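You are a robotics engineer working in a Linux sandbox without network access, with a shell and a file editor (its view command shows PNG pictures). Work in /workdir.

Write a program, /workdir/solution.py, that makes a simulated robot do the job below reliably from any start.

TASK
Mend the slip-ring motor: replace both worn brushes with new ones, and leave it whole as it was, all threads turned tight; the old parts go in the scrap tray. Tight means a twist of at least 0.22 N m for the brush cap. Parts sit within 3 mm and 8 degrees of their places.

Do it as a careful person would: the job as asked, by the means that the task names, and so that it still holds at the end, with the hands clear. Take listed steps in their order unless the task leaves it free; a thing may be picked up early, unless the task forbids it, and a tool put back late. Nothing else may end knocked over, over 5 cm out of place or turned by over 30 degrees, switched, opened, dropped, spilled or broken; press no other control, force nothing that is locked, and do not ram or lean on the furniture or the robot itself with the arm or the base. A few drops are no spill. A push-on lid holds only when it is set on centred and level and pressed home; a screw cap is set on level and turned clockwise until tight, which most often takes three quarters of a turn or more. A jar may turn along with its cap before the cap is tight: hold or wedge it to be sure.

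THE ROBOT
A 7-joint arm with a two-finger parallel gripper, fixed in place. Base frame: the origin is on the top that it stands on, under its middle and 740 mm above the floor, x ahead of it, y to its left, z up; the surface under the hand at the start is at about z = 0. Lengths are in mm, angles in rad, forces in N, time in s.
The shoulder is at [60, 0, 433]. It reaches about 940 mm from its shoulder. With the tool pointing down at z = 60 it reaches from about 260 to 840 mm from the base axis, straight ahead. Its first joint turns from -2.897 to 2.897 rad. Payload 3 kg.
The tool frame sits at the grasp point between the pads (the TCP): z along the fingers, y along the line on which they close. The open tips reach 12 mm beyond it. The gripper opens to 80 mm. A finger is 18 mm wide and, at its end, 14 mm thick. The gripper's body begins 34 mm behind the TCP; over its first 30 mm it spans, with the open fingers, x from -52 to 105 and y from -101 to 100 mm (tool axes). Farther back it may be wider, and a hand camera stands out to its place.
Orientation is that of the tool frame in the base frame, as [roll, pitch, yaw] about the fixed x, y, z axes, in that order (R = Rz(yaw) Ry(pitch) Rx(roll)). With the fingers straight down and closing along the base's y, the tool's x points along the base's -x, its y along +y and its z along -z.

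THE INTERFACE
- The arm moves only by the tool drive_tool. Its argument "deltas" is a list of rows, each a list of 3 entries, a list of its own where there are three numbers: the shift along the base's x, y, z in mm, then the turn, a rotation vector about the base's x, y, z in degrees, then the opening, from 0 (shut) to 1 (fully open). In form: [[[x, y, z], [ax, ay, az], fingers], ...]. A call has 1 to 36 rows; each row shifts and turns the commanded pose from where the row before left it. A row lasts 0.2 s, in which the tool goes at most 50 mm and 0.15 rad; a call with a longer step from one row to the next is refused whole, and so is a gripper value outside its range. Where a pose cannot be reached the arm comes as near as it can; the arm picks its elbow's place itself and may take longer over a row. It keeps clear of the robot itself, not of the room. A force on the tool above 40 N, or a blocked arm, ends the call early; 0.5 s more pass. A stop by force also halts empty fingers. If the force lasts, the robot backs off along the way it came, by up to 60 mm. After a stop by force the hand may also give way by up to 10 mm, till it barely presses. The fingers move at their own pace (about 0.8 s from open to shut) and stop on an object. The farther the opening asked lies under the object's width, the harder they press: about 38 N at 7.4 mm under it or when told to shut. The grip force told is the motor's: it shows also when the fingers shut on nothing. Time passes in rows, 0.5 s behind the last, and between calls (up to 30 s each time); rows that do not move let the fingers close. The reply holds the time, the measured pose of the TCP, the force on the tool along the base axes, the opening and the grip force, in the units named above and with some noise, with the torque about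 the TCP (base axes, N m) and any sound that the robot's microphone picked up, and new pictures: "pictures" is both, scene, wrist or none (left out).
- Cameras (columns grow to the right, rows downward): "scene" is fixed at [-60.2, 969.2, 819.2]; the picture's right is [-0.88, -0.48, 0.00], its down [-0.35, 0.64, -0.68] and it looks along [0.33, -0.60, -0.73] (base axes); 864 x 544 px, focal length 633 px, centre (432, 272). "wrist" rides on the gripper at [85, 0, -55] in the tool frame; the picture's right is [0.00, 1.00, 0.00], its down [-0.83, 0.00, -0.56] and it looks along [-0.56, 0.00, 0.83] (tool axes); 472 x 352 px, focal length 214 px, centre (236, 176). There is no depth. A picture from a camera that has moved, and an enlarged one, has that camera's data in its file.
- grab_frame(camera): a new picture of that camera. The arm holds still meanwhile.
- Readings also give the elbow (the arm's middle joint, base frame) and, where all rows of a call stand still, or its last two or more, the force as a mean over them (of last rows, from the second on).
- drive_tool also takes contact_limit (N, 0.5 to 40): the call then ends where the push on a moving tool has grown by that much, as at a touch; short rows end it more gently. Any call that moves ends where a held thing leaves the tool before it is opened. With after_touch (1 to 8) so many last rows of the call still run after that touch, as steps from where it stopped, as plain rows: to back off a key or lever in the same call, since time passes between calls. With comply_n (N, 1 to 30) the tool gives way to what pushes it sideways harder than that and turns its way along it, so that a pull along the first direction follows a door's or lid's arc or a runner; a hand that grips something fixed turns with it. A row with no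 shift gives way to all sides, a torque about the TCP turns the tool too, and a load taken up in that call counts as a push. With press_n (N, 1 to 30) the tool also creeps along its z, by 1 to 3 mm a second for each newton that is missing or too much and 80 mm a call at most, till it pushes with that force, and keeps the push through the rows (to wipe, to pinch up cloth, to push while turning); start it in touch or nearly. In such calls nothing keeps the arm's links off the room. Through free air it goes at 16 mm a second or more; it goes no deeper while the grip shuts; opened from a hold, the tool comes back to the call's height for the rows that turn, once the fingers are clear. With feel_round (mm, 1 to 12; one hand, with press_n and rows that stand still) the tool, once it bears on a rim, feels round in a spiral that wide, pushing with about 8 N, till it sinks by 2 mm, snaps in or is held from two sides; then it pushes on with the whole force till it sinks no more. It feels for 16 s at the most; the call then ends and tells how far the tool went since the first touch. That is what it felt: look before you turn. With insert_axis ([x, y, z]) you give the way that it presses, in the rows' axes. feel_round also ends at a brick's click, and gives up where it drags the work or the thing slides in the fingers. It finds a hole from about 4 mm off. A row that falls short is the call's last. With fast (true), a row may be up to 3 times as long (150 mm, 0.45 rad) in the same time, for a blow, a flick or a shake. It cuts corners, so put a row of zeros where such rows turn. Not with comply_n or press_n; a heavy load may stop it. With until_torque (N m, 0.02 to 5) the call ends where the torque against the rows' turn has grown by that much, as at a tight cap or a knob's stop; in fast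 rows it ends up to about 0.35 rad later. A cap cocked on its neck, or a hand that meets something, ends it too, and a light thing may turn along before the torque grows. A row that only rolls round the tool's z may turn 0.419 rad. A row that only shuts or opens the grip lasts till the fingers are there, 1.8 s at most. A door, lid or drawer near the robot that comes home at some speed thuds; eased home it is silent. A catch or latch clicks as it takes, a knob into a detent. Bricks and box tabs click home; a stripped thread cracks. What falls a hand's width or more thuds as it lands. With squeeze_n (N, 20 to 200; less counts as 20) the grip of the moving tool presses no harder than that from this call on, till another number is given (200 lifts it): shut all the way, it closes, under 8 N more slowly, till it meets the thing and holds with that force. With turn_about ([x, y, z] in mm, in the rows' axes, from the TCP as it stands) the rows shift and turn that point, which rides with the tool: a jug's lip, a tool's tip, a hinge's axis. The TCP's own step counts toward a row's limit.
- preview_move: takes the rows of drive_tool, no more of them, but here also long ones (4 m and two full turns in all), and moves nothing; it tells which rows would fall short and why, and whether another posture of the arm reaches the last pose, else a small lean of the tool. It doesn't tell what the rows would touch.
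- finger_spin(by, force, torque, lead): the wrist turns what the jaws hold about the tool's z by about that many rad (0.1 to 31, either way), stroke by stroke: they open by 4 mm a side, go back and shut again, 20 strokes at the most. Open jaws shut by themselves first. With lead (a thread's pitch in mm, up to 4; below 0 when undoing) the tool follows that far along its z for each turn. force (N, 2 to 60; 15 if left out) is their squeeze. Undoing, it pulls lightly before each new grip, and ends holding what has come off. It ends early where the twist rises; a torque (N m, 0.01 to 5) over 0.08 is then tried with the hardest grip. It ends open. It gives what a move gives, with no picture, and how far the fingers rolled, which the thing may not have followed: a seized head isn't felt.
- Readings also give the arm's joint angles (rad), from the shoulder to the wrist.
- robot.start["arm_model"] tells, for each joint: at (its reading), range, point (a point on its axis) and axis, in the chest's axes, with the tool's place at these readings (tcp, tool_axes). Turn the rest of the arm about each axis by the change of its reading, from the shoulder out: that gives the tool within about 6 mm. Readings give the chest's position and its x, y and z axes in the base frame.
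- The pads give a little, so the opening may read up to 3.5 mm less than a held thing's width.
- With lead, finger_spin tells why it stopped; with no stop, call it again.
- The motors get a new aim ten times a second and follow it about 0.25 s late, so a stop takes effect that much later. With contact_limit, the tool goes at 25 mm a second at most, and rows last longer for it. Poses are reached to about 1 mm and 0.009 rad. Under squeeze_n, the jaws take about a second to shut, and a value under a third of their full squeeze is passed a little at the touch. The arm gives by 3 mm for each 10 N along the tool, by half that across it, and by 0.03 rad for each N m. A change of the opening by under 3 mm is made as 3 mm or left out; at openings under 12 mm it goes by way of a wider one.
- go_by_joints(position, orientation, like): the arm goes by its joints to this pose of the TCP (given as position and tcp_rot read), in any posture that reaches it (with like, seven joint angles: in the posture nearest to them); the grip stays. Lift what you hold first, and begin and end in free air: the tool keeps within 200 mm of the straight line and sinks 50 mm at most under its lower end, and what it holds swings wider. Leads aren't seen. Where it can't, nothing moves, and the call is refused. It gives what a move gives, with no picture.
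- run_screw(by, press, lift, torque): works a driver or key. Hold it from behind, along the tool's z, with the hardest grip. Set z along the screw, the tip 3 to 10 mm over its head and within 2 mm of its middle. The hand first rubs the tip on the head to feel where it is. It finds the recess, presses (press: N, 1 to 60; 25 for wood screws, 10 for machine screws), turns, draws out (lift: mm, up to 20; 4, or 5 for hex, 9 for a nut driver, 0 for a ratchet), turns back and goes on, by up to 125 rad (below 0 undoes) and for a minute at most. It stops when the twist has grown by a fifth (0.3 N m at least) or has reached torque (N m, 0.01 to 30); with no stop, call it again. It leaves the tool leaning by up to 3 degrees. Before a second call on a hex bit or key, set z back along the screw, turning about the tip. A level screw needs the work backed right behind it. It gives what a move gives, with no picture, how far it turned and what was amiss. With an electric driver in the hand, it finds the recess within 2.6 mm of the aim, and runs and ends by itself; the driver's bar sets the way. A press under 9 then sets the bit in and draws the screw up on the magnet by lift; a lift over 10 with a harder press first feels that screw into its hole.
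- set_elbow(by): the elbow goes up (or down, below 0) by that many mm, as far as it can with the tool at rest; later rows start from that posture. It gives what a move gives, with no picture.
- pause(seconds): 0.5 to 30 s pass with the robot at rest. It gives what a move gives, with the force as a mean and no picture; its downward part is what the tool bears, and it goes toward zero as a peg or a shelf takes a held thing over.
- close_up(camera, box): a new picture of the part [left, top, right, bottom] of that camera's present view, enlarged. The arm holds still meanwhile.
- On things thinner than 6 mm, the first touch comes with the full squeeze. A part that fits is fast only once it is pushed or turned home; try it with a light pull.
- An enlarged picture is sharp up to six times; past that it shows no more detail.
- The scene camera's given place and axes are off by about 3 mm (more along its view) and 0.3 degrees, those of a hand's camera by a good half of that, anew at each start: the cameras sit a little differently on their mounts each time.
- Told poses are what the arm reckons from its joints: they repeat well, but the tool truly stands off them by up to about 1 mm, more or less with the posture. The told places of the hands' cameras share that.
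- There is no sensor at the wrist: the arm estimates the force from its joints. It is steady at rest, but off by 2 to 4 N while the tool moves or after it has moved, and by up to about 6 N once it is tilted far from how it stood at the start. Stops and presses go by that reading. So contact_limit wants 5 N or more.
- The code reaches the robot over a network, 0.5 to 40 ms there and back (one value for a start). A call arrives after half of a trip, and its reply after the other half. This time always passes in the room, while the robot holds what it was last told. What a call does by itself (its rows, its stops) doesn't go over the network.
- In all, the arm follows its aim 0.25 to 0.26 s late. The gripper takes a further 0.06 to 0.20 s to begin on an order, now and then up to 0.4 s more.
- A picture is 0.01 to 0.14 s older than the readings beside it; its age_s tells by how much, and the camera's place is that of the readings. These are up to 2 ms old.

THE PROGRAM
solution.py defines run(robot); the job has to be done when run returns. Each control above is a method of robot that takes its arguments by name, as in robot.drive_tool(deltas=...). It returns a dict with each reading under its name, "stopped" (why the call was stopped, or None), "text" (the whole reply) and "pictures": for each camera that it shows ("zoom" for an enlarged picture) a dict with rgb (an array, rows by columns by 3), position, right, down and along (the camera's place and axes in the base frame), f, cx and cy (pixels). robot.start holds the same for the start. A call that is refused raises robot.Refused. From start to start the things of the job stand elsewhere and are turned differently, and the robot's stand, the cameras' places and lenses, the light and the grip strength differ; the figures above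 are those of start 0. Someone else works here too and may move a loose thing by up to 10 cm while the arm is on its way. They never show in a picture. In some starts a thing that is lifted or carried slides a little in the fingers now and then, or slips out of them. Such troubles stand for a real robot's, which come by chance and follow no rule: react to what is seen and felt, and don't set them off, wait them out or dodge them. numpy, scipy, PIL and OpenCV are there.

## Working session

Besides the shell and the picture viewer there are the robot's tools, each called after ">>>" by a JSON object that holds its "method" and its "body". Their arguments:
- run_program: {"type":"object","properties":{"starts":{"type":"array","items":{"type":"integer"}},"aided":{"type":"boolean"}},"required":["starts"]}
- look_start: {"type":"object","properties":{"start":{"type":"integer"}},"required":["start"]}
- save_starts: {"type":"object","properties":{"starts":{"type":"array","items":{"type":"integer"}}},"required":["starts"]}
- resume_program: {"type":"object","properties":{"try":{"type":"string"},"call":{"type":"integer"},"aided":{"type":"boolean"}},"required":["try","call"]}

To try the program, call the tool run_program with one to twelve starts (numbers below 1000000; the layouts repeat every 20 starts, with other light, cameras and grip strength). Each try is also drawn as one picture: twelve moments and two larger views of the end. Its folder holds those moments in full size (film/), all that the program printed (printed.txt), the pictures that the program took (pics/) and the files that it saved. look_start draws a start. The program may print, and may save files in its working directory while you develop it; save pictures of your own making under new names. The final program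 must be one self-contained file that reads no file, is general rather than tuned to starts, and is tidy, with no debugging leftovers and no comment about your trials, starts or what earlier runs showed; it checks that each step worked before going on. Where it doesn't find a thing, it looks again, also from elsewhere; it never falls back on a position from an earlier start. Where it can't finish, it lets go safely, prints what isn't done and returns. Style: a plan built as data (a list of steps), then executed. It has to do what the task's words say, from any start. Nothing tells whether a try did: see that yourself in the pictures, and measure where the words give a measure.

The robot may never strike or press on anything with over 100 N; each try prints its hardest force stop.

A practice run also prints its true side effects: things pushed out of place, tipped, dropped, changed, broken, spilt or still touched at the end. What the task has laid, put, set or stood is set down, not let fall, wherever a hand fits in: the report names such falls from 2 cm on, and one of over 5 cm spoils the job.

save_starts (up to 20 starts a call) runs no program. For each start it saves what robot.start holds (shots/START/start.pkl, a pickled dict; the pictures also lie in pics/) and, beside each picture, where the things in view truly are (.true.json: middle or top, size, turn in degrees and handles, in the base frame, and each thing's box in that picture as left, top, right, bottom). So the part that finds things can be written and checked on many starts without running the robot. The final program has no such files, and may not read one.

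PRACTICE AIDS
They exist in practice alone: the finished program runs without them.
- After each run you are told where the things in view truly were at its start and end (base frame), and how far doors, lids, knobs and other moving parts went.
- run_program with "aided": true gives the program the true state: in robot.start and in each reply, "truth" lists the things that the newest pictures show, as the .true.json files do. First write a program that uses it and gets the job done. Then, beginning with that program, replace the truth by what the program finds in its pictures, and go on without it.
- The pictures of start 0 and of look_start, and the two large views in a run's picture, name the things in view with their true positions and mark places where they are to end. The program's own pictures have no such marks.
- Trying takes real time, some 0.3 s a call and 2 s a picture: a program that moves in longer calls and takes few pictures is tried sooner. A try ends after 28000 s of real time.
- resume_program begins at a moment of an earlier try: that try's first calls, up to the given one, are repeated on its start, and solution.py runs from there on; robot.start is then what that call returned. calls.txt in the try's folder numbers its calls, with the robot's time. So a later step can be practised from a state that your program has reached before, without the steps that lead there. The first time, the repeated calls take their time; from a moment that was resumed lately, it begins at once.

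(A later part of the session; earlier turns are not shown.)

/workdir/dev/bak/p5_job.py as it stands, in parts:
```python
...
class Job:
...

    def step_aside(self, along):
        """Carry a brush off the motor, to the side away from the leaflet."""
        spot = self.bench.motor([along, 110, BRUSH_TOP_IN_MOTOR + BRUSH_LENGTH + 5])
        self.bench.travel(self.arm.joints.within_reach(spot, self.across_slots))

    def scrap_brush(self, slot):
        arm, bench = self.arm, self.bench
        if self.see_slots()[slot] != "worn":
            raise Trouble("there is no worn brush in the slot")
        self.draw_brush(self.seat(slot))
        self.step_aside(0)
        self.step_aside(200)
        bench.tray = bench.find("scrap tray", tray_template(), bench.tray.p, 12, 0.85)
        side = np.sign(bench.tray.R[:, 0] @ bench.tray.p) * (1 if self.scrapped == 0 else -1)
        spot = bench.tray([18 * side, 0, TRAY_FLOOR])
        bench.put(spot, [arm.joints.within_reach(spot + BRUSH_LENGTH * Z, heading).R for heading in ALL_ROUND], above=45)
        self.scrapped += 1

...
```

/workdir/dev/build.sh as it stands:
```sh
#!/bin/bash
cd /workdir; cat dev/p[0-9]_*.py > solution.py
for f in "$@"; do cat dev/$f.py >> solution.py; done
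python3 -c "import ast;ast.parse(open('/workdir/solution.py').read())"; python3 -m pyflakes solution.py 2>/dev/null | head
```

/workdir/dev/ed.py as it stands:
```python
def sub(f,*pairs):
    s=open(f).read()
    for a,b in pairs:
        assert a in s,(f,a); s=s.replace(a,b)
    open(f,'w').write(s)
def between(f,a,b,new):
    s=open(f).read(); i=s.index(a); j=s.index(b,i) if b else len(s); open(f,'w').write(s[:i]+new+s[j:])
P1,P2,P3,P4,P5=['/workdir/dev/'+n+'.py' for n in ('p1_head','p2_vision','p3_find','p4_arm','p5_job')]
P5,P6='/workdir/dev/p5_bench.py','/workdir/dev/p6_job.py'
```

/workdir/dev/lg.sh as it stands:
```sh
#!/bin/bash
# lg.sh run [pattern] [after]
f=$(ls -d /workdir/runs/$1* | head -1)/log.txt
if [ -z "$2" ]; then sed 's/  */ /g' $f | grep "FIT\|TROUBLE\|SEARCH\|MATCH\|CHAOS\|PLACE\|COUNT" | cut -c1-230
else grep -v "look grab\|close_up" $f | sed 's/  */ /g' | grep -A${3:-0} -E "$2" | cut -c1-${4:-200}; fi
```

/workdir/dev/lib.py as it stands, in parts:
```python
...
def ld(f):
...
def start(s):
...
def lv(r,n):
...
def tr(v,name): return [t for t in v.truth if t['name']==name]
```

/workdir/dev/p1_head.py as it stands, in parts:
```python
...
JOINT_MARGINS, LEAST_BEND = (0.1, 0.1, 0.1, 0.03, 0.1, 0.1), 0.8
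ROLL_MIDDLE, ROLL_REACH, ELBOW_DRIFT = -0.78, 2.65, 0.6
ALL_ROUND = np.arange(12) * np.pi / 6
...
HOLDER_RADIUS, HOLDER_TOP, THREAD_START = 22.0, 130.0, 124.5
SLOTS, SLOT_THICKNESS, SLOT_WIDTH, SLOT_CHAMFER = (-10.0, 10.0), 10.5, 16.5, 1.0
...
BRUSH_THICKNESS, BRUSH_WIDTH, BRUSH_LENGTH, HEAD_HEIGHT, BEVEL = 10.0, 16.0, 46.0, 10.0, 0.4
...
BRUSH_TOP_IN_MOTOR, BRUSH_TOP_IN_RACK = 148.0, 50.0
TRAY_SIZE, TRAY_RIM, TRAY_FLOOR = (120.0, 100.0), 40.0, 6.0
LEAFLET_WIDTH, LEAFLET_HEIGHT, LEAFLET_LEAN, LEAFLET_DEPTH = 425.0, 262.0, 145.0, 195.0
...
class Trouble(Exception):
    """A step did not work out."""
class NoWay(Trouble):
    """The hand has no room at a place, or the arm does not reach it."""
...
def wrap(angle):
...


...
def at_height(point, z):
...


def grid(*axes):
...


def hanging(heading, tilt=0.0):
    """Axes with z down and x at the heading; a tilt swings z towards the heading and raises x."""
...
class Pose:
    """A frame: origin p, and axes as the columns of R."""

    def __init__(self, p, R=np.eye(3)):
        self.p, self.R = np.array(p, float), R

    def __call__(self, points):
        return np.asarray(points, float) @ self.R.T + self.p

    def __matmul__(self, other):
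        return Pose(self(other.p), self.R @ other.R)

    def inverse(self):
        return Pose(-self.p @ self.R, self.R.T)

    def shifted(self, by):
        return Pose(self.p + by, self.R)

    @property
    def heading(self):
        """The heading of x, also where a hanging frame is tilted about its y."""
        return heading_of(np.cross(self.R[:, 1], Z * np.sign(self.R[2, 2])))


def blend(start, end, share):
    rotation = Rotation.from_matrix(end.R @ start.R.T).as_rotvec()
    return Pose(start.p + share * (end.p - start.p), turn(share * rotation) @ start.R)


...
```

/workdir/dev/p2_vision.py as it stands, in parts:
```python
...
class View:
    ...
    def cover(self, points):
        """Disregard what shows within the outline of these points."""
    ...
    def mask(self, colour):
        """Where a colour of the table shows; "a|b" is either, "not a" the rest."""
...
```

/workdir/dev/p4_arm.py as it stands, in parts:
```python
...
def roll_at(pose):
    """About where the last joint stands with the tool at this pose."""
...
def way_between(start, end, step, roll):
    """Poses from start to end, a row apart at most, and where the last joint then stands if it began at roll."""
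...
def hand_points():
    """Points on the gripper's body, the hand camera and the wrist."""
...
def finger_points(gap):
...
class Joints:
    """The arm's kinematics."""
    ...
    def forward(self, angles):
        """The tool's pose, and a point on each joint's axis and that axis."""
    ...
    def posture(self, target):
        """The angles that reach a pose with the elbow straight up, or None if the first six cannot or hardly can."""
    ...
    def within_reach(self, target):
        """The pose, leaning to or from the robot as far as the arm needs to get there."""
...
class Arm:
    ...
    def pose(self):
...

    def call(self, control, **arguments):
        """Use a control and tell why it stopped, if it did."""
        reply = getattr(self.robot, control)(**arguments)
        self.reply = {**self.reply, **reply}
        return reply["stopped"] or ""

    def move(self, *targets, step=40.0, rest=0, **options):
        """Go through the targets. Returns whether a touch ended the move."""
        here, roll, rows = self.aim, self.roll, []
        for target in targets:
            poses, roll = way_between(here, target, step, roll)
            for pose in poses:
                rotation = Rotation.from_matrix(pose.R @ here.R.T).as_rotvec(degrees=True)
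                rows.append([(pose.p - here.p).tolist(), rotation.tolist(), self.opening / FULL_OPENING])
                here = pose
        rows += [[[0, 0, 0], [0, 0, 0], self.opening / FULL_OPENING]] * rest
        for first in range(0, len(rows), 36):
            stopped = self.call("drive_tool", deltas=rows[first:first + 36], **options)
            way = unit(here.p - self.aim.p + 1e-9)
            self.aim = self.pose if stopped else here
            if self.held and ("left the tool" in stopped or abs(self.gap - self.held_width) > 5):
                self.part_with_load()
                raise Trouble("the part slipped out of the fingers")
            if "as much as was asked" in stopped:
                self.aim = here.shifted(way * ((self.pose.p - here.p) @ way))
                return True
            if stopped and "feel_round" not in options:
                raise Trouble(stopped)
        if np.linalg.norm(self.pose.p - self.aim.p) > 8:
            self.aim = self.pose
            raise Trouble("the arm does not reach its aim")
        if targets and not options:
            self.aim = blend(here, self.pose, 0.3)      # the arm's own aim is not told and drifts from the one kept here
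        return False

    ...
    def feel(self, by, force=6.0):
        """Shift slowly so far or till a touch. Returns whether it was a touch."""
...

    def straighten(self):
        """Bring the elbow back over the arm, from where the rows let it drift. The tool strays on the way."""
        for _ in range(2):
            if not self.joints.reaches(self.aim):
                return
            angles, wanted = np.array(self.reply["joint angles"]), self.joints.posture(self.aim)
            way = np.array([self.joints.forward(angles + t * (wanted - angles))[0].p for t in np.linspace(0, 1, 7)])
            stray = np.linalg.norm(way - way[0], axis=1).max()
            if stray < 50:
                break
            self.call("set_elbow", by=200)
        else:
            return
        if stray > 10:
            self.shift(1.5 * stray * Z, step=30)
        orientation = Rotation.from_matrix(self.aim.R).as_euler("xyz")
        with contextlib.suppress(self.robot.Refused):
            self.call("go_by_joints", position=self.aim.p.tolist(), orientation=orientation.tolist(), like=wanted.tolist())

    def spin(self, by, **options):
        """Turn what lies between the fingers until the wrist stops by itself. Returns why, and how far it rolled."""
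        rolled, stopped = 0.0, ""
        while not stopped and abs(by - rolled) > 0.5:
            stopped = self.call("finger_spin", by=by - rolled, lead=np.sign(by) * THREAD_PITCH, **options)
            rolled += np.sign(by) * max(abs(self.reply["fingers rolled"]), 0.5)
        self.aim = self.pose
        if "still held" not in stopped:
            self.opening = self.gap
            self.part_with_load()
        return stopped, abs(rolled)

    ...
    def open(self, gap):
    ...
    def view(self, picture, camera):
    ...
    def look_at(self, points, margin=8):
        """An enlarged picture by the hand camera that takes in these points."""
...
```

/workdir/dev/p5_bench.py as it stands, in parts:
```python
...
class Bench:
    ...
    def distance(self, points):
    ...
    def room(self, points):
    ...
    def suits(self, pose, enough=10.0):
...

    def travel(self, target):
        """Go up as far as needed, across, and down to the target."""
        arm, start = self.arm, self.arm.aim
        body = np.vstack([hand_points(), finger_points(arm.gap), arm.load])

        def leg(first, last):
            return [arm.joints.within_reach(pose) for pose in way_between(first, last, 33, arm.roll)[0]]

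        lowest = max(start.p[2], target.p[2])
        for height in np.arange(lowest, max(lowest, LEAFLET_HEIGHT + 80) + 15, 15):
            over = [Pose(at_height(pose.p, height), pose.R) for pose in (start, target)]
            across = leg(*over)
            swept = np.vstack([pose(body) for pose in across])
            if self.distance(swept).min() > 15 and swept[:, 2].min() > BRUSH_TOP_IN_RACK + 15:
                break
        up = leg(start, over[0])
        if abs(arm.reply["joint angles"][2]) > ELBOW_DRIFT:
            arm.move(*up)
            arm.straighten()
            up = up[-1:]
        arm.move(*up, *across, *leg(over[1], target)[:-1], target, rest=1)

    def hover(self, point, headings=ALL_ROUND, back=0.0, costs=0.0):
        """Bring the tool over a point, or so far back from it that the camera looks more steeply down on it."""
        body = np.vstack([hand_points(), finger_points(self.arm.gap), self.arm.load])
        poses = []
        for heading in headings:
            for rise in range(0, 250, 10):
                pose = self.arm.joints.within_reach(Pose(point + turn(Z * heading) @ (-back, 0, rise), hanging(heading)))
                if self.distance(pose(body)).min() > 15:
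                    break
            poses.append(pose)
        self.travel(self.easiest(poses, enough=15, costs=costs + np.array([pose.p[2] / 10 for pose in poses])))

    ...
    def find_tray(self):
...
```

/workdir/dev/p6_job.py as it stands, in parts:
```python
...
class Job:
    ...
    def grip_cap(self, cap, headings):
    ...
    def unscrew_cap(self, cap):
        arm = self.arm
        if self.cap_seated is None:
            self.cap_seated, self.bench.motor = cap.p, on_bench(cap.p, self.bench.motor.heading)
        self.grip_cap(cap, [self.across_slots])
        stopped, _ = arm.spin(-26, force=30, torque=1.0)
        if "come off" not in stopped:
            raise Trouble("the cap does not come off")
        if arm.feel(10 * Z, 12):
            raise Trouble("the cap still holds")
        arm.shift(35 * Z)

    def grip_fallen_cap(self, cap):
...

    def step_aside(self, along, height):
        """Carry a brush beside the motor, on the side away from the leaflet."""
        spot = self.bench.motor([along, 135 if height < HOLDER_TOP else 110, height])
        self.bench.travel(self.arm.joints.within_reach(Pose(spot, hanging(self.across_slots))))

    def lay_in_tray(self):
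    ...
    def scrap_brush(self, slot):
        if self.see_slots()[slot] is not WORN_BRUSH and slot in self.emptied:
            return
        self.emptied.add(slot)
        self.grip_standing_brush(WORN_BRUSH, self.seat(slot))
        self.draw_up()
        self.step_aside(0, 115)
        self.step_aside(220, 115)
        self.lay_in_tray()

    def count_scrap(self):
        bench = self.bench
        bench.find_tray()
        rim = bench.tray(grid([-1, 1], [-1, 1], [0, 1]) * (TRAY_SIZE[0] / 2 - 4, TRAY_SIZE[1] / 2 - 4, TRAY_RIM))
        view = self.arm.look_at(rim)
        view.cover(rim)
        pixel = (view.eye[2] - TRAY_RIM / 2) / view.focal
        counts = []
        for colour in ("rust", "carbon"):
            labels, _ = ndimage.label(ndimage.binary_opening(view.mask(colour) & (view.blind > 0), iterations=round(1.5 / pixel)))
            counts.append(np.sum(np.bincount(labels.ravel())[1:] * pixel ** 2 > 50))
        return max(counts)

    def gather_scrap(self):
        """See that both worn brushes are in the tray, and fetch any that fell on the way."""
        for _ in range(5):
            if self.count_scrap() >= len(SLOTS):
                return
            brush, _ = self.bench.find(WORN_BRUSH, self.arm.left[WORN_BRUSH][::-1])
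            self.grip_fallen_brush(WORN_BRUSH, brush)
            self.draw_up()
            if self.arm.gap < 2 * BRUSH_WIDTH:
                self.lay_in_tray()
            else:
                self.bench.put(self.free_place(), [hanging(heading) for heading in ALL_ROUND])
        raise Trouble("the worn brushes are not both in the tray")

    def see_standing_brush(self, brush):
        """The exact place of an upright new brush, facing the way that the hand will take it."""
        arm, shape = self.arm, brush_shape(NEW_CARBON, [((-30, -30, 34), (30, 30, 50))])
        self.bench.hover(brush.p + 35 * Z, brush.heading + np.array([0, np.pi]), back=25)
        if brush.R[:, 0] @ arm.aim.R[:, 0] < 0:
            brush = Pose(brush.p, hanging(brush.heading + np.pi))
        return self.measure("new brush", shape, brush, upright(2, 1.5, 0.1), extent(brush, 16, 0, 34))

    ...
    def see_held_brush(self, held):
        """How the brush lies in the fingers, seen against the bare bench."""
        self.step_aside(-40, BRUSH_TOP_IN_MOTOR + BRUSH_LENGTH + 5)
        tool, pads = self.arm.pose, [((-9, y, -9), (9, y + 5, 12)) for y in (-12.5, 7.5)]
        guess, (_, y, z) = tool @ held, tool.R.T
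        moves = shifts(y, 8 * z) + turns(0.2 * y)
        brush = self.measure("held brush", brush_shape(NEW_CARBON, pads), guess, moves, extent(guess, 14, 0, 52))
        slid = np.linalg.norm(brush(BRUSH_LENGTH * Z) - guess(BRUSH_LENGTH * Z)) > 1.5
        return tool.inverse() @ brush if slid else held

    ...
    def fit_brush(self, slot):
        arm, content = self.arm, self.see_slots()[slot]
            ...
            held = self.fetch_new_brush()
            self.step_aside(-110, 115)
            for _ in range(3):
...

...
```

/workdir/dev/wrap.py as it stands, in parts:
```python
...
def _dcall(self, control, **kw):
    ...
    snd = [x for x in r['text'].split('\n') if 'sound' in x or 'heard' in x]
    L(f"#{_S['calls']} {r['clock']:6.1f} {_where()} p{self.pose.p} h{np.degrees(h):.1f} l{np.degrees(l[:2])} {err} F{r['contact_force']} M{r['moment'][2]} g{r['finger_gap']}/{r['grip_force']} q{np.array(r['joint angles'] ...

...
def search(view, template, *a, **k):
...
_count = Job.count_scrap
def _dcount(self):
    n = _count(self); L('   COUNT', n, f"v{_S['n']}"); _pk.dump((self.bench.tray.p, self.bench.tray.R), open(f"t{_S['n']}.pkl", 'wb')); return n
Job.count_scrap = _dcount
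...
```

>>> {"method": "resume_program", "body": {"try": "025_start36", "call": 77, "aided": true}}

```text
start 36: the program ran to its end; ended at 202 s after 5 calls; force stops 0; side effects: brush new2 is still touched; picture: runs/026_start36/film.png
truly, at the start (base frame, mm): new brush middle [182.0, -270.0, 27.0], turned -180.0 degrees; new brush middle [138.0, -270.0, 27.0], turned -180.0 degrees; brush cap middle [330.0, -260.0, 135.0], turned -180.0 degrees; scrap tray top [660.0, -230.0, 6.0], turned -180.0 degrees; leaflet middle [228.0, -453.0, 133.0], turned 176.0 degrees
truly, at the end (base frame, mm): new brush middle [182.0, -270.0, 27.0], turned -180.0 degrees; new brush middle [213.0, -119.0, 97.0], turned 2.0 degrees; brush cap middle [421.0, -60.0, 17.0], turned 0.0 degrees; worn brush middle [660.0, -221.0, 29.0], turned -180.0 degrees; worn brush middle [681.0, -231.0, 29.0], turned -180.0 degrees; scrap tray top [660.0, -230.0, 6.0], turned 180.0 degrees; leaflet middle [228.0, -453.0, 133.0], turned 176.0 degrees
[-1.031, 0.658, 0.459, 2.475, 2.646, -0.548, -3.255] [220.9, -197.1, 638.0]
[[0, 0, 10], [0, 0, 0], 0] would fall short: row 4, 5, 6, 7, 8, 9 (row 4: joint 5, 6 at its end (1 is at the shoulder); short by 11.0 mm and 0.0 rad; another posture of the arm reaches the last pose) ['would fall short']
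[[10, -4, 0], [0, 0, 0], 0] would fall short: row 4, 5, 6, 7, 8, 9 (row 4: joint 5, 6 at its end (1 is at the shoulder); short by 13.0 mm and 0.017 rad; another posture of the arm reaches the last pose) ['would fall short']
[[0, 0, 0], [-2, -2.5, 0], 0] every row is in reach ['every row is in reach']
[[0, 0, 0], [0, 0, 5], 0] every row is in reach ['every row is in reach']
[[0, 0, 0], [0, 0, -5], 0] every row is in reach ['every row is in reach']
```

```bash
cd /workdir; python3 - <<'E'
exec(open('/workdir/dev/lib.py').read())
J=Joints(start(0))
rs=list(range(200,480,20))+[520,600,700,780]
print('    ',*[f'{r:5d}' for r in rs])
for z in (10,50,90,130,170,210,260,340):
    row=[]
    for r in rs:
        a=J.posture(Pose([60+r,0,z],hanging(np.pi))); row.append('   - ' if a is None else f'{a[5]:5.2f}')
    print(f'{z:4d}',*row)
for s in range(20):
    d=start(s); t=d['things']
    nb=[x for x in t if x['name']=='new brush']; cap=[x for x in t if x['name']=='brush cap']; tr_=[x for x in t if x['name']=='scrap tray']
    f=lambda L:[int(np.hypot(*(np.array(x.get('centre',x.get('top')))[:2]-[60,0]))) for x in L[:2]]
    print(s,f(nb),f(cap)[:1],f(tr_)[:1],cap[0]['yaw'] if cap else None, end=' | ')
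E
```

```text
       200   220   240   260   280   300   320   340   360   380   400   420   440   460   520   600   700   780
  10    -     -     -     -  -0.44 -0.38 -0.33 -0.27 -0.22 -0.17 -0.12 -0.07 -0.03  0.02  0.16  0.34  0.62    - 
  50    -     -     -  -0.42 -0.36 -0.30 -0.24 -0.19 -0.14 -0.10 -0.05 -0.01  0.04  0.08  0.21  0.39  0.64    - 
  90    -     -     -     -  -0.24 -0.19 -0.14 -0.09 -0.05 -0.01  0.03  0.07  0.11  0.15  0.27  0.44  0.68  0.98
 130    -     -     -     -     -  -0.05 -0.01  0.03  0.06  0.10  0.13  0.17  0.20  0.24  0.34  0.50  0.72  1.00
 170    -     -     -     -     -     -   0.14  0.17  0.19  0.22  0.25  0.27  0.30  0.33  0.43  0.56  0.77  1.04
 210    -     -     -     -     -     -   0.31  0.32  0.33  0.35  0.37  0.39  0.41  0.43  0.51  0.64  0.83  1.08
 260    -     -     -     -     -     -   0.52  0.52  0.52  0.52  0.53  0.54  0.55  0.57  0.63  0.73  0.92  1.16
 340    -     -     -     -   0.91  0.87  0.84  0.82  0.80  0.79  0.79  0.79  0.79  0.79  0.83  0.91  1.07  1.31
0 [348, 320] [454] [743] -90.0 | 1 [419, 390] [524] [806] -90.0 | 2 [387, 362] [484] [759] -90.0 | 3 [359, 339] [445] [713] -90.0 | 4 [351, 317] [474] [778] -90.0 | 5 [336, 322] [410] [667] -90.0 | 6 [336, 322] [410] [667] -90.0 | 7 [351, 317] [474] [778] -90.0 | 8 [383, 352] [497] [791] -90.0 | 9 [378, 358] [463] [726] -135.0 | 10 [348, 320] [454] [743] -90.0 | 11 [336, 322] [410] [667] -90.0 | 12 [291, 274] [375] [648] -90.0 | 13 [662, 701] [532] [303] -45.0 | 14 [359, 339] [445] [713] -90.0 | 15 [336, 322] [410] [667] -90.0 | 16 [296, 281] [374] [642] 180.0 | 17 [336, 322] [410] [667] -90.0 | 18 [320, 320] [353] [573] 180.0 | 19 [296, 281] [374] [642] 180.0 | 
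```

```bash
cd /workdir; cat > dev/t12.py <<'E'
exec(open('/workdir/dev/lib.py').read())
import sys
for f in sorted(sum((glob.glob(f'/workdir/runs/{p}*/t*.pkl') for p in sys.argv[1:]),[])):
    r=os.path.dirname(f); n=int(os.path.basename(f)[1:-4]); view=lv(r,n); tray=Pose(*ld(f))
    rim = tray(grid([-1, 1], [-1, 1], [0, 1]) * (TRAY_SIZE[0] / 2 - 4, TRAY_SIZE[1] / 2 - 4, TRAY_RIM))
    view.blind[:]=0; view.cover(rim); pixel=np.linalg.norm(view.eye-tray.p-20*Z)/view.focal
    out=[]
    for colour,rad in (('rust',1.5),('rust',3.5),('carbon',1.5)):
        k=int(2*rad/pixel)|1
        m=cv2.morphologyEx((view.mask(colour)&(view.blind>0)).astype(np.uint8),cv2.MORPH_OPEN,cv2.getStructuringElement(cv2.MORPH_ELLIPSE,(k,k)))
        lab,_=ndimage.label(m); out.append(sorted((np.bincount(lab.ravel())[1:]*pixel**2).astype(int).tolist(),reverse=True))
    print(r[-11:],n,f'{pixel:.2f}',out,[(t['centre'][2]) for t in tr(view,'worn brush')])
E
python3 dev/t12.py 025
```

```text
025_start20 40 0.42 [[252, 103, 25], [241, 96], [113, 22, 16]] [29.0, 14.0]
025_start21 31 0.45 [[293, 29], [287], [138, 22, 21]] [29.0, 11.0]
025_start21 45 0.45 [[294, 39], [286], [138, 24, 16]] [29.0, 11.0]
025_start21 65 0.37 [[269, 155], [247, 146], [175, 53]] [29.0, 11.0]
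025_start22 31 0.42 [[222, 169, 27, 7], [211, 157], [15, 13, 12, 7]] [29.0, 29.0]
025_start23 31 0.52 [[242, 187, 34, 5], [233, 179], [25, 19, 15, 13]] [29.0, 29.0]
025_start25 31 0.52 [[237, 187, 49, 8], [226, 181], [34, 29, 12, 8]] [29.0, 29.0]
025_start27 40 0.43 [[314, 266, 27], [294, 256], [24, 23, 20, 18]] [29.0, 29.0]
025_start29 31 0.48 [[240, 181, 29, 24], [232, 172], [22, 13, 7, 7]] [29.0, 29.0]
025_start32 40 0.52 [[244, 195, 49, 18, 4], [235, 188], [31, 28, 13, 7]] [29.0, 29.0]
025_start33 31 0.48 [[244, 187, 77, 15, 11], [233, 176, 44], [28, 21, 10, 7]] [29.0, 29.0]
025_start38 35 0.52 [[309, 208, 68], [271, 196, 33], [27, 24, 15, 6]] [29.0, 29.0]
025_start39 31 0.51 [[285, 192, 23, 16], [235, 182], [37, 35, 13, 9]] [29.0, 29.0]
```

```bash
cd /workdir/dev; python3 - <<'E'
exec(open('/workdir/dev/ed.py').read())
sub(P1,("ROLL_MIDDLE, ROLL_REACH, ELBOW_DRIFT = -0.78, 2.65, 0.6","""ROLL_MIDDLE, ROLL_REACH, ELBOW_DRIFT, WRIST_DRIFT = -0.78, 2.65, 0.6, 1.2
TURNING_HEIGHT = 215.0      # lower down the wrist is nearly straight, and a long turn of the tool can flip it"""))
sub(P4,("""    def call(self, control""","""    @property
    def body(self):
        \"\"\"Points on the hand and on what it holds, in tool axes.\"\"\"
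        return np.vstack([hand_points(), finger_points(self.gap), self.load])

    @property
    def twisted(self):
        return (np.abs(self.reply["joint angles"])[[2, 4]] > (ELBOW_DRIFT, WRIST_DRIFT)).any()

    def call(self, control"""),
("""            raise Trouble("the arm does not reach its aim")""","""            raise NoWay("the arm does not reach its aim")"""))
between(P4,"    def straighten(self):","    def spin(",'''    def take_posture(self, pose, angles):
        with contextlib.suppress(self.robot.Refused):
            self.call("go_by_joints", position=pose.p.tolist(), like=angles.tolist(),
                      orientation=Rotation.from_matrix(pose.R).as_euler("xyz").tolist())
        self.aim = self.pose

''')
between(P5,"    def travel(self, target):","    def hover(",'''    def passable(self, poses):
        swept = np.vstack([pose(self.arm.body) for pose in poses])
        return self.distance(swept).min() > 15 and swept[:, 2].min() > BRUSH_TOP_IN_RACK + 15

    def leg(self, start, end):
        return [self.arm.joints.within_reach(pose) for pose in way_between(start, end, 33, self.arm.roll)[0]]

    def straighten(self):
        """Bring elbow and wrist back from where the rows let them drift, as high up as the tool's straying needs."""
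        arm, joints = self.arm, self.arm.joints
        with contextlib.suppress(NoWay):
            arm.move(*self.leg(arm.aim, arm.aim.shifted(max(TURNING_HEIGHT - arm.aim.p[2], 0) * Z)))
        angles = np.array(arm.reply["joint angles"])
        for rise in range(0, 250, 25):
            wanted = joints.posture(joints.within_reach(arm.aim.shifted(rise * Z)))
            if wanted is not None:
                roll = arm.roll + wrap(wanted[6] - arm.roll)
                wanted[6] = np.clip(roll, ROLL_MIDDLE - ROLL_REACH, ROLL_MIDDLE + ROLL_REACH)
                way = [joints.forward(angles + share * (wanted - angles))[0] for share in np.linspace(0.1, 1, 10)]
                if self.passable(way):
                    return arm.take_posture(way[-1], wanted)

    def travel(self, target):
        """Go up as far as needed, across, and down to the target."""
        arm = self.arm
        if arm.twisted:
            self.straighten()
        start, long_turn = arm.aim, abs(roll_at(target) - arm.roll) > 1.8
        lowest = max(start.p[2], target.p[2], TURNING_HEIGHT * long_turn)
        for height in np.arange(lowest, max(lowest, LEAFLET_HEIGHT + 80) + 15, 15):
            over = [Pose(at_height(pose.p, height), pose.R) for pose in (start, target)]
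            across = self.leg(*over)
            if self.passable(across):
                break
        arm.move(*self.leg(start, over[0]), *across, *self.leg(over[1], target)[:-1], target, rest=1)

''')
sub(P5,("""        body = np.vstack([hand_points(), finger_points(self.arm.gap), self.arm.load])
        poses = []""","""        body, poses = self.arm.body, []"""))
sub(P6,("""        self.grip_cap(cap, [self.across_slots])
        stopped, _ = arm.spin(-26, force=30, torque=1.0)
        if "come off" not in stopped:
            raise Trouble("the cap does not come off")
        if arm.feel(10 * Z, 12):
            raise Trouble("the cap still holds")
""","""        self.grip_cap(cap, [self.across_slots])
        if cap.p[2] < self.cap_seated[2] + 3 or arm.feel(10 * Z, 12):
            stopped, _ = arm.spin(-26, force=30, torque=1.0)
            if "come off" not in stopped:
                raise Trouble("the cap does not come off")
            if arm.feel(10 * Z, 12):
                raise Trouble("the cap still holds")
"""),
("""        spot = self.bench.motor([along, 135 if height < HOLDER_TOP else 110, height])
        self.bench.travel(self.arm.joints.within_reach(Pose(spot, hanging(self.across_slots))))
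""","""        aside = Pose(self.bench.motor([along, 135, 115]), hanging(self.across_slots))
        if self.bench.suits(aside):
            self.bench.travel(aside)
"""),
("def step_aside(self, along, height):","def step_aside(self, along):"),
('"""Carry a brush beside the motor, on the side away from the leaflet."""','"""Carry a brush low beside the motor, on the side away from the leaflet, if there is room."""'),
("step_aside(0, 115)","step_aside(0)"),("step_aside(220, 115)","step_aside(220)"),("step_aside(-110, 115)","step_aside(-110)"),
("""        self.step_aside(-40, BRUSH_TOP_IN_MOTOR + BRUSH_LENGTH + 5)
""","""        spot = self.bench.motor([-40, 110, BRUSH_TOP_IN_MOTOR + BRUSH_LENGTH + 5])
        self.bench.travel(self.arm.joints.within_reach(Pose(spot, hanging(self.across_slots))))
"""),
("""        self.bench.hover(brush.p + 35 * Z, brush.heading + np.array([0, np.pi]), back=25)
""","""        headings = brush.heading + np.array([0, np.pi])
        self.bench.hover(brush.p + 35 * Z, headings, back=25, costs=4 * np.abs(wrap(headings - self.across_slots)))
"""))
between(P6,"    def count_scrap(self):","    def gather_scrap(",'''    def count_scrap(self, side):
        """How many heads of worn brushes show in the tray from this side."""
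        bench = self.bench
        rim = bench.tray(grid([-1, 1], [-1, 1], [0, 1]) * (TRAY_SIZE[0] / 2 - 4, TRAY_SIZE[1] / 2 - 4, TRAY_RIM))
        bench.hover(bench.tray.p + 170 * Z, back=50, costs=10 * np.abs(wrap(ALL_ROUND - side)))
        view = self.arm.look_at(rim)
        view.cover(rim)
        pixel = np.linalg.norm(view.eye - rim.mean(0)) / view.focal
        disc = cv2.getStructuringElement(cv2.MORPH_ELLIPSE, (int(7 / pixel) | 1,) * 2)
        labels, _ = ndimage.label(ndimage.binary_opening(view.mask("rust") & (view.blind > 0), disc))
        return np.sum(np.bincount(labels.ravel())[1:] * pixel ** 2 > 70)

''')
sub(P6,("""            if self.count_scrap() >= len(SLOTS):
                return
""","""            self.bench.find_tray()
            if any(self.count_scrap(side) >= len(SLOTS) for side in self.arm.pose.heading + ALL_ROUND[::3]):
                return
"""))
sub('wrap.py',("def _dcount(self):\n    n = _count(self)","def _dcount(self, side):\n    n = _count(self, side)"),("[[1,2,6]]","[[2,4,5,6]]"))
E
./build.sh wrap chaos
```

```text
(no output)
```

>>> {"method": "run_program", "body": {"starts": [40,41,43,45,47,49,52,53,56,58], "aided": true}}

```text
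start 40: the program ran to its end; ended at 400 s after 154 calls; force stops 0; side effects: none; picture: runs/027_start40/film.png
truly, at the start (base frame, mm): new brush middle [320.0, 232.0, 27.0], turned -90.0 degrees; new brush middle [320.0, 188.0, 27.0], turned -90.0 degrees; brush cap middle [310.0, 380.0, 135.0], turned -90.0 degrees; scrap tray top [280.0, 710.0, 6.0], turned -90.0 degrees; leaflet middle [502.0, 448.0, 133.0], turned -91.0 degrees
truly, at the end (base frame, mm): worn brush middle [281.0, 690.0, 29.0], turned -89.0 degrees; worn brush middle [280.0, 733.0, 29.0], turned -89.0 degrees; scrap tray top [280.0, 710.0, 6.0], turned -90.0 degrees; scrap tray middle [280.0, 710.0, 20.0], turned -90.0 degrees; leaflet middle [502.0, 448.0, 133.0], turned -91.0 degrees
Trouble with 'take the cap off': the part slipped out of the fingers
Done.
CHAOS #18 cap park_cap/put/travel [159. 351. 315.]

start 41: the program ran to its end; ended at 220 s after 97 calls; force stops 0; side effects: brush cap on the floor; picture: runs/027_start41/film.png
truly, at the start (base frame, mm): new brush middle [370.0, 282.0, 27.0], turned -90.0 degrees; new brush middle [370.0, 238.0, 27.0], turned -90.0 degrees; brush cap middle [360.0, 430.0, 135.0], turned -90.0 degrees; scrap tray top [330.0, 760.0, 6.0], turned -90.0 degrees
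truly, at the end (base frame, mm): new brush middle [370.0, 282.0, 27.0], turned -90.0 degrees; new brush middle [370.0, 238.0, 27.0], turned -90.0 degrees; brush cap middle [-639.0, 861.0, -723.0], turned 85.0 degrees; worn brush middle [360.0, 440.0, 125.0], turned -90.0 degrees; worn brush middle [360.0, 420.0, 125.0], turned -90.0 degrees; scrap tray top [330.0, 760.0, 6.0], turned -90.0 degrees; leaflet middle [620.0, 412.0, 133.0], turned -108.0 degrees; scrap tray middle [330.0, 760.0, 20.0], turned -90.0 degrees
Trouble with 'take the cap off': the part slipped out of the fingers
Trouble with 'take the cap off': the cap is not found
Trouble with 'take the cap off': the cap is not found
Trouble with 'take the cap off': the cap is not found
Trouble with 'take the cap off': the cap is not found
Not done: take the cap off; scrap the first worn brush; scrap the second worn brush; fit the first new brush; fit the second new brush; screw the cap on; see both worn brushes in the tray
CHAOS #18 cap park_cap/put/travel [302. 419. 315.]
119s #37 park_cap/find_cap/find: the cap is not found
151s #56 park_cap/find_cap/find: the cap is not found
182s #75 park_cap/find_cap/find: the cap is not found
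214s #94 park_cap/find_cap/find: the cap is not found

start 43: the program ran to its end; ended at 538 s after 225 calls; force stops 0; side effects: none; picture: runs/027_start43/film.png
truly, at the start (base frame, mm): new brush middle [370.0, 182.0, 27.0], turned -90.0 degrees; new brush middle [370.0, 138.0, 27.0], turned -90.0 degrees; brush cap middle [360.0, 330.0, 135.0], turned -90.0 degrees; scrap tray top [330.0, 660.0, 6.0], turned -90.0 degrees; leaflet middle [596.0, 318.0, 133.0], turned -85.0 degrees
truly, at the end (base frame, mm): worn brush middle [333.0, 638.0, 29.0], turned -89.0 degrees; worn brush middle [332.0, 681.0, 29.0], turned -89.0 degrees; scrap tray top [330.0, 660.0, 6.0], turned -90.0 degrees; scrap tray middle [330.0, 660.0, 20.0], turned -90.0 degrees
Trouble with 'fit the second new brush': the part slipped out of the fingers
Trouble with 'fit the second new brush': the part slipped out of the fingers
Done.
CHAOS #105 new brush fit_brush/insert_brush/travel [360. 320. 198.]
CHAOS #144 new brush fit_brush/fetch_new_brush/right_brush/put/travel [164. 464. 215.]

start 45: the program ran to its end; ended at 596 s after 307 calls; force stops 0; side effects: none; picture: runs/027_start45/film.png
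truly, at the start (base frame, mm): new brush middle [370.0, 132.0, 27.0], turned -90.0 degrees; new brush middle [370.0, 88.0, 27.0], turned -90.0 degrees; brush cap middle [360.0, 280.0, 135.0], turned -90.0 degrees; scrap tray top [330.0, 610.0, 6.0], turned -90.0 degrees; leaflet middle [614.0, 256.0, 133.0], turned -84.0 degrees; scrap tray middle [330.0, 610.0, 20.0], turned -90.0 degrees
truly, at the end (base frame, mm): new brush middle [360.0, 270.0, 125.0], turned 90.0 degrees; new brush middle [360.0, 290.0, 125.0], turned -90.0 degrees; brush cap middle [261.0, 314.0, 17.0], turned 78.0 degrees; worn brush middle [331.0, 589.0, 29.0], turned -90.0 degrees; worn brush middle [332.0, 631.0, 29.0], turned -90.0 degrees; scrap tray top [330.0, 610.0, 6.0], turned -90.0 degrees; scrap tray middle [330.0, 610.0, 20.0], turned -90.0 degrees; leaflet middle [614.0, 256.0, 133.0], turned -84.0 degrees
Trouble with 'scrap the first worn brush': the part slipped out of the fingers
Trouble with 'fit the first new brush': the part slipped out of the fingers
Trouble with 'fit the first new brush': the part slipped out of the fingers
Trouble with 'screw the cap on': the part slipped out of the fingers
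Trouble with 'screw the cap on': the hand cannot get there
Trouble with 'screw the cap on': the hand cannot get there
Trouble with 'screw the cap on': the hand cannot get there
Trouble with 'screw the cap on': the hand cannot get there
Not done: screw the cap on; see both worn brushes in the tray
CHAOS #72 new brush fit_brush/see_held_brush/travel [274. 218. 200.]
CHAOS #91 new brush fit_brush/fetch_new_brush/draw_up/feel/shift [370.  88.  65.]
491s #235 screw_cap_on/grip_cap/pick/easiest: the hand cannot get there
524s #258 screw_cap_on/grip_cap/pick/easiest: the hand cannot get there
557s #281 screw_cap_on/grip_cap/pick/easiest: the hand cannot get there
590s #304 screw_cap_on/grip_cap/pick/easiest: the hand cannot get there

start 47: the program ran to its end; ended at 401 s after 153 calls; force stops 0; side effects: none; picture: runs/027_start47/film.png
truly, at the start (base frame, mm): new brush middle [270.0, 282.0, 27.0], turned -90.0 degrees; new brush middle [270.0, 238.0, 27.0], turned -90.0 degrees; brush cap middle [260.0, 430.0, 135.0], turned -90.0 degrees; scrap tray top [230.0, 760.0, 6.0], turned -90.0 degrees; leaflet middle [528.0, 444.0, 133.0], turned -84.0 degrees
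truly, at the end (base frame, mm): brush cap middle [260.0, 430.0, 135.0], turned -40.0 degrees; worn brush middle [248.0, 730.0, 14.0], turned 41.0 degrees; worn brush middle [232.0, 786.0, 29.0], turned 90.0 degrees; scrap tray top [230.0, 760.0, 6.0], turned -90.0 degrees; scrap tray middle [230.0, 760.0, 20.0], turned -90.0 degrees
Trouble with 'scrap the second worn brush': the part slipped out of the fingers
Done.
CHAOS #53 worn brush scrap_brush/lay_in_tray/put/travel [232. 753. 215.]

start 49: the program ran to its end; ended at 418 s after 177 calls; force stops 0; side effects: none; picture: runs/027_start49/film.png
truly, at the start (base frame, mm): new brush middle [426.0, -97.0, 27.0], turned -135.0 degrees; new brush middle [395.0, -129.0, 27.0], turned -135.0 degrees; brush cap middle [523.0, 14.0, 135.0], turned -135.0 degrees; scrap tray top [735.0, 269.0, 6.0], turned -135.0 degrees; scrap tray middle [735.0, 269.0, 20.0], turned -135.0 degrees
truly, at the end (base frame, mm): brush cap middle [523.0, 14.0, 135.0], turned -164.0 degrees; worn brush middle [721.0, 255.0, 29.0], turned -135.0 degrees; worn brush middle [751.0, 285.0, 29.0], turned -136.0 degrees; scrap tray top [735.0, 269.0, 6.0], turned -135.0 degrees; scrap tray middle [735.0, 269.0, 20.0], turned -135.0 degrees
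Trouble with 'screw the cap on': the part slipped out of the fingers
Done.

start 52: the program ran to its end; ended at 972 s after 368 calls; force stops 1, the hardest at 40 N; side effects: brush worn1 was dropped, not set down; brush worn2 was dropped, not set down; picture: runs/027_start52/film.png
truly, at the start (base frame, mm): new brush middle [320.0, 132.0, 27.0], turned -90.0 degrees; new brush middle [320.0, 88.0, 27.0], turned -90.0 degrees; brush cap middle [310.0, 280.0, 135.0], turned -90.0 degrees; scrap tray top [280.0, 610.0, 6.0], turned -90.0 degrees
truly, at the end (base frame, mm): brush cap middle [310.0, 280.0, 135.0], turned -167.0 degrees; worn brush middle [283.0, 603.0, 14.0], turned -72.0 degrees; worn brush middle [376.0, 315.0, 5.0], turned 104.0 degrees; scrap tray top [280.0, 610.0, 6.0], turned -90.0 degrees; leaflet middle [515.0, 372.0, 133.0], turned -100.0 degrees; scrap tray middle [280.0, 610.0, 20.0], turned -90.0 degrees
Trouble with 'scrap the first worn brush': the part slipped out of the fingers
Trouble with 'scrap the second worn brush': the part slipped out of the fingers
Trouble with 'screw the cap on': stopped in row 1: the force on the tool passed its limit at 40 N (the readings are from after the stop); the commanded pose is now the measured one
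Trouble with 'see both worn brushes in the tray': the hand cannot get there
Trouble with 'see both worn brushes in the tray': the hand cannot get there
Trouble with 'see both worn brushes in the tray': the hand cannot get there
Trouble with 'see both worn brushes in the tray': the hand cannot get there
Trouble with 'see both worn brushes in the tray': the hand cannot get there
Not done: see both worn brushes in the tray
CHAOS #33 worn brush scrap_brush/step_aside/travel [266. 347. 222.]
CHAOS #48 worn brush _brush/lay_in_tray/find_tray/lookouts/hover/travel [280. 620. 200.]
352s #133 screw_cap_on/grip: stopped in row 1: the force on the tool passed its limit at 40 N (the 
621s #215 gather_scrap/find/look_from_two_sides/hover/easiest: the hand cannot get there
621s #215 gather_scrap/find/look_from_two_sides/hover/easiest: the hand cannot get there
643s #225 gather_scrap/grip_fallen_brush/pick/easiest: the hand cannot get there
710s #256 gather_scrap/find/look_from_two_sides/hover/easiest: the hand cannot get there
713s #257 gather_scrap/find/look_from_two_sides/hover/travel: the arm does not reach its aim
713s #257 gather_scrap/find/look_from_two_sides/hover/easiest: the hand cannot get there
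713s #257 gather_scrap/find/look_from_two_sides/hover/easiest: the hand cannot get there
731s #265 gather_scrap/grip_fallen_brush/pick/easiest: the hand cannot get there
783s #287 gather_scrap/find/look_from_two_sides/hover/easiest: the hand cannot get there
783s #287 gather_scrap/find/look_from_two_sides/hover/easiest: the hand cannot get there
801s #295 gather_scrap/grip_fallen_brush/pick/easiest: the hand cannot get there
861s #320 gather_scrap/find/look_from_two_sides/hover/easiest: the hand cannot get there
879s #328 gather_scrap/grip_fallen_brush/pick/easiest: the hand cannot get there
946s #357 gather_scrap/find/look_from_two_sides/hover/easiest: the hand cannot get there
946s #357 gather_scrap/find/look_from_two_sides/hover/easiest: the hand cannot get there
946s #357 gather_scrap/find/look_from_two_sides/hover/easiest: the hand cannot get there
965s #365 gather_scrap/grip_fallen_brush/pick/easiest: the hand cannot get there

start 53: the program ran to its end; ended at 427 s after 159 calls; force stops 0; side effects: none; picture: runs/027_start53/film.png
truly, at the start (base frame, mm): new brush middle [699.0, -176.0, 27.0], turned -45.0 degrees; new brush middle [730.0, -207.0, 27.0], turned -45.0 degrees; brush cap middle [587.0, -78.0, 135.0], turned -45.0 degrees
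truly, at the end (base frame, mm): brush cap middle [587.0, -78.0, 135.0], turned -80.0 degrees; worn brush middle [345.0, 119.0, 29.0], turned 135.0 degrees; worn brush middle [310.0, 147.0, 29.0], turned 135.0 degrees; scrap tray top [332.0, 134.0, 6.0], turned -45.0 degrees; scrap tray middle [332.0, 134.0, 20.0], turned -45.0 degrees
Trouble with 'fit the first new brush': the new brush is not seen clearly
Done.
212s #66 fit_brush/fetch_new_brush/see_standing_brush/measure: the new brush is not seen clearly

start 56: the program ran to its end; ended at 796 s after 366 calls; force stops 0; side effects: none; picture: runs/027_start56/film.png
truly, at the start (base frame, mm): new brush middle [182.0, -270.0, 27.0], turned -180.0 degrees; new brush middle [138.0, -270.0, 27.0], turned -180.0 degrees; brush cap middle [330.0, -260.0, 135.0], turned -180.0 degrees; scrap tray top [660.0, -230.0, 6.0], turned -180.0 degrees; leaflet middle [228.0, -453.0, 133.0], turned 176.0 degrees
truly, at the end (base frame, mm): worn brush middle [640.0, -230.0, 11.0], turned -2.0 degrees; worn brush middle [682.0, -230.0, 29.0], turned -180.0 degrees; scrap tray top [660.0, -230.0, 6.0], turned -180.0 degrees; scrap tray middle [660.0, -230.0, 20.0], turned -180.0 degrees
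Trouble with 'take the cap off': the part slipped out of the fingers
Trouble with 'scrap the second worn brush': the part slipped out of the fingers
Trouble with 'fit the second new brush': the part slipped out of the fingers
Trouble with 'fit the second new brush': the fingers missed the new brush
Trouble with 'screw the cap on': the part slipped out of the fingers
Trouble with 'see both worn brushes in the tray': the hand cannot get there
Done.
CHAOS #18 cap park_cap/put/feel/shift [420. -50.  16.]
CHAOS #112 new brush fit_brush/insert_brush/travel/straighten [ 290. -151.  215.]
301s #130 fit_brush/fetch_new_brush/right_brush/grip_fallen_brush/pick/grip: the fingers missed the new brush
398s #173 fit_brush/fetch_new_brush/find/lookouts/hover/travel: the arm does not reach its aim
714s #323 gather_scrap/lay_in_tray/put/easiest: the hand cannot get there

start 58: the program ran to its end; ended at 913 s after 398 calls; force stops 0; side effects: none; picture: runs/027_start58/film.png
truly, at the start (base frame, mm): new brush middle [82.0, -320.0, 27.0], turned 180.0 degrees; new brush middle [38.0, -320.0, 27.0], turned 180.0 degrees; brush cap middle [230.0, -310.0, 135.0], turned 180.0 degrees; scrap tray top [560.0, -280.0, 6.0], turned 180.0 degrees; leaflet middle [292.0, -543.0, 133.0], turned -179.0 degrees
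truly, at the end (base frame, mm): brush cap middle [230.0, -310.0, 135.0], turned -130.0 degrees; worn brush middle [410.0, -110.0, 5.0], turned -60.0 degrees; worn brush middle [560.0, -290.0, 11.0], turned -140.0 degrees; scrap tray top [560.0, -281.0, 6.0], turned 180.0 degrees; scrap tray middle [560.0, -281.0, 20.0], turned 180.0 degrees
Trouble with 'take the cap off': the arm does not reach its aim
Trouble with 'scrap the first worn brush': the part slipped out of the fingers
Trouble with 'scrap the first worn brush': the part slipped out of the fingers
Trouble with 'scrap the second worn brush': the part slipped out of the fingers
Trouble with 'see both worn brushes in the tray': the hand cannot get there
Trouble with 'see both worn brushes in the tray': the hand cannot get there
Trouble with 'see both worn brushes in the tray': the part slipped out of the fingers
Trouble with 'see both worn brushes in the tray': the hand cannot get there
Trouble with 'see both worn brushes in the tray': the hand cannot get there
Not done: see both worn brushes in the tray
104s #18 park_cap/put/travel: the arm does not reach its aim
CHAOS #45 worn brush scrap_brush/draw_up/feel/shift [ 221. -309.  154.]
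CHAOS #74 worn brush scrap_brush/step_aside/travel [ 450. -175.  222.]
526s #211 gather_scrap/lay_in_tray/put/easiest: the hand cannot get there
627s #260 gather_scrap/lay_in_tray/put/easiest: the hand cannot get there
821s #354 gather_scrap/lay_in_tray/put/easiest: the hand cannot get there
894s #390 gather_scrap/lay_in_tray/put/easiest: the hand cannot get there
```

```bash
cd /workdir; for f in runs/02[457]*/log.txt; do grep -v "look grab\|close_up" $f | grep -B2 "TROUBLE.*slipped" | python3 -c "
import sys,re
L=sys.stdin.read().split('--\n')
for b in L:
    if not b.strip() or 'CHAOS' in b: continue
    l=b.strip().split('\n')[-2]; l=re.sub(' +',' ',l); m=re.search(r'stopped in row (\d+)',l)
    print('$f'[5:16], l[:l.index(' h')][:100], re.search(r' n\d+',l).group(0) if re.search(r' n\d+',l) else '', m.group(1) if m else '?')
"; done
```

```text
024_start22 #15 81.7 park_cap/unscrew_cap/shift p[359.1 379.8 194.4]  n3 3
024_start27 #35 118.6 scrap_brush/step_aside/travel p[124.5 428.9 211.5]  n12 8
024_start27 #53 151.7 scrap_brush/lay_in_tray/put/travel p[228.7 773.9 198.8]  n30 20
024_start32 #53 149.9 scrap_brush/step_aside/travel p[174.5 464.9 145.2]  n10 7
024_start33 #58 186.5 scrap_brush/lay_in_tray/put/feel/shift p[346.4 120. 89.9]  n21 4
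024_start36 #17 85.3 park_cap/put/travel p[ 373.4 -162.4 193.8]  n14 5
024_start39 #17 83.1 park_cap/put/travel p[417.7 -52.1 193.9]  n14 8
025_start20 #15 83.1 park_cap/unscrew_cap/shift p[310.7 379. 194.3]  n3 3
025_start20 #76 239.3 scrap_brush/lay_in_tray/put/travel p[280.2 730.5 98.6]  n7 7
025_start27 #15 81.3 park_cap/unscrew_cap/shift p[260.3 429.3 195.8]  n3 3
025_start27 #95 297.0 scrap_brush/lay_in_tray/put/travel p[230.1 741.4 108.4]  n29 28
025_start32 #133 301.1 screw_cap_on/shift p[109.9 360.4 52.3]  n3 3
025_start36 #55 158.5 scrap_brush/lay_in_tray/find_tray/lookouts/hover/travel p[ 668.7 -230.6 199.8]  n10 10
027_start45 #35 122.5 scrap_brush/lay_in_tray/find_tray/lookouts/hover/travel p[328.9 620.2 199.8]  n10 10
027_start45 #204 438.2 screw_cap_on/travel p[305.8 299. 192.8]  n14 11
027_start49 #126 278.5 screw_cap_on/shift p[390.8 150.2 51.7]  n3 3
027_start56 #55 158.1 scrap_brush/step_aside/travel p[ 550.5 -125.9 114.6]  n15 15
027_start56 #219 475.2 screw_cap_on/travel p[420.1 -49.2 132.9]  n14 3
027_start58 #60 178.9 scrap_brush/lay_in_tray/put/travel p[ 582. -280.4 100.1]  n7 7
027_start58 #295 698.9 gather_scrap/lay_in_tray/find_tray/lookouts/hover/travel p[ 507.4 -220.5 199.4]  n15 11
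```

```bash
cd /workdir/dev; ./lg.sh 027_start41 "^#1[3-9] " 0 220;  ./lg.sh 027_start58 "^#1[3-9] " 0 220; ./lg.sh 027_start52 "^#13[0-5] " 0 260
```

```text
#13 79.0 park_cap/unscrew_cap/spin p[359.9 429.8 149.5] h108.7 l[0.35 0.58] F[-0.3, -1.5, 0.2] M-0.08 g53.4/28.3 q[ 0.86 -0.97 0.65 -3.44] (-16.057, 6) it has come off its thread and is still held
#14 80.2 park_cap/unscrew_cap/feel/shift p[359.9 429.9 159.7] h108.7 l[0.24 0.54] n4 e[0. 0.1 0.2] F[0.4, -1.1, -1.8] M-0.05 g53.8/35.8 q[ 0.89 -0.94 0.66 -3.45] 
#15 81.3 park_cap/unscrew_cap/shift p[359.8 429.5 194.6] h108.7 l[0.24 0.54] n3 e[-0.1 -0.3 0.1] F[-0.1, -1.0, 0.4] M-0.08 g53.8/36.0 q[ 0.99 -0.86 0.7 -3.5 ] 
#16 82.1 park_cap/put/travel/straighten p[359.7 430.2 215.6] h108.7 l[0.35 0.58] n1 e[-0.17 0.49 0.6 ] F[0.4, -0.3, 0.2] M-0.08 g53.8/35.6 q[ 1.05 -0.81 0.73 -3.53] 
#17 84.6 park_cap/put/travel/straighten/take_posture p[359.7 429.8 315.1] h70.9 l[0.45 0.61] F[0.5, -1.5, -2.0] M0.0 g53.8/36.2 q[ 0.07 0.01 0.77 -3.43] 
#18 87.3 park_cap/put/travel p[302.5 419.1 315.2] h-8.3 l[0.25 0.25] n11 e[-0.01 -0.12 0.1 ] F[2.1, -1.0, 0.1] M-0.01 g63.7/0.0 q[ 0.12 0.01 0.74 -1.96] heard: thud, thud
--
#19 88.8 let_go/open p[302.5 419.1 315.1] h-8.3 l[0.25 0.25] n3 e[ 0. 0. -0.1] F[2.2, -1.1, 0.4] M0.0 g77.8/0.0 q[ 0.12 0.01 0.74 -1.96] heard: thud, thud
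#13 81.1 park_cap/unscrew_cap/spin p[ 229.9 -310. 143.4] h-0.2 l[0.61 0.11] F[0.3, 0.3, -0.8] M0.0 g67.3/0.0 q[ 0.57 -0.83 0.21 -3.61] (-15.708, 6) 
#14 98.5 park_cap/unscrew_cap/spin p[ 230.2 -310.3 148.9] h-0.0 l[0.21 0.29] F[0.0, -0.1, -2.8] M0.01 g53.6/29.1 q[ 0.67 -0.87 0.23 -3.58] (-3.142, 2) it has come off its thread and is still held
#15 99.8 park_cap/unscrew_cap/feel/shift p[ 230.3 -309.9 158.8] h0.1 l[0.21 0.29] n4 e[ 0.1 0.4 -0.1] F[-0.8, 0.6, -0.4] M0.07 g53.6/27.8 q[ 0.85 -0.87 0.28 -3.58] 
#16 100.9 park_cap/unscrew_cap/shift p[ 229.9 -310.8 194.1] h-0.0 l[0.21 0.29] n3 e[-0.3 -0.5 0.2] F[0.4, -0.5, -0.8] M0.03 g52.6/33.3 q[ 1.42 -0.81 0.41 -3.65] 
#17 102.1 park_cap/put/travel/straighten p[ 231.2 -311.3 214.7] h0.3 l[0.09 0.4 ] n1 e[ 1.09 -0.85 -0.3 ] F[0.6, 0.0, -0.5] M-0.02 g52.6/33.1 q[ 1.55 -1.24 0.88 -3.38] 
#18 103.8 park_cap/put/travel p[ 293.9 -238.8 215. ] h-21.0 l[0.29 0.19] n16 e[-116.33 -129.14 162.61] F[-1.0, 0.1, -2.4] M0.07 g52.6/33.2 q[ 1.61 -1.19 0.79 -2.77] 
--
#19 106.7 let_go/feel/shift p[ 294. -239. 250.] h-21.5 l[0.3 0.19] n12 e[ 0.1 -0.2 0. ] F[-1.6, 0.1, -1.4] M0.02 g52.6/32.9 q[ 1.78 -1.1 0.91 -2.81] 
#130 345.6 screw_cap_on/spin p[309.7 280.2 140.6] h140.5 l[0.51 0.47] F[-0.2, 0.7, 2.3] M0.23 g68.6/0.0 q[-0.17 0.41 0.14 1.22] (15.045, 7) the twist at the wrist rose to the torque asked for
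#131 346.9 screw_cap_on/open p[309.7 280.2 140.6] h140.5 l[0.51 0.47] n3 e[0. 0. 0.] F[-0.2, 0.7, 2.2] M0.23 g79.7/0.1 q[-0.17 0.41 0.14 1.22] 
#132 350.8 screw_cap_on p[309.5 280.3 140.6] h-89.6 l[-0.11 -0.21] n17 e[-0.2 0.1 0. ] F[0.3, 0.2, 0.8] M0.36 g79.7/0.0 q[ 0.15 -0.33 0.13 -0.49] 
#133 352.2 screw_cap_on/grip p[310.4 280.1 140.8] h-89.7 l[-0.11 -0.09] n3 e[ 0.76 -0.13 0.2 ] F[1.1, 0.6, 1.1] M0.39 g53.8/17.0 q[ 0.16 -0.33 0.13 -0.49] stopped in row 1: the force on the tool passed its limit at 40 N (the readings are from af
--
#134 353.4 let_go/open p[310.4 280.1 140.8] h-89.7 l[-0.11 -0.09] n3 e[0. 0. 0.] F[0.7, 0.4, 1.1] M0.35 g67.8/0.1 q[ 0.16 -0.33 0.13 -0.49] 
#135 355.2 let_go/feel/shift p[310.3 280.4 161. ] h-89.7 l[-0.11 -0.09] n7 e[-0.07 0.26 0.2 ] F[1.1, 0.6, -0.3] M0.07 g67.8/0.0 q[ 0.25 -0.24 0.19 -0.56] 
```

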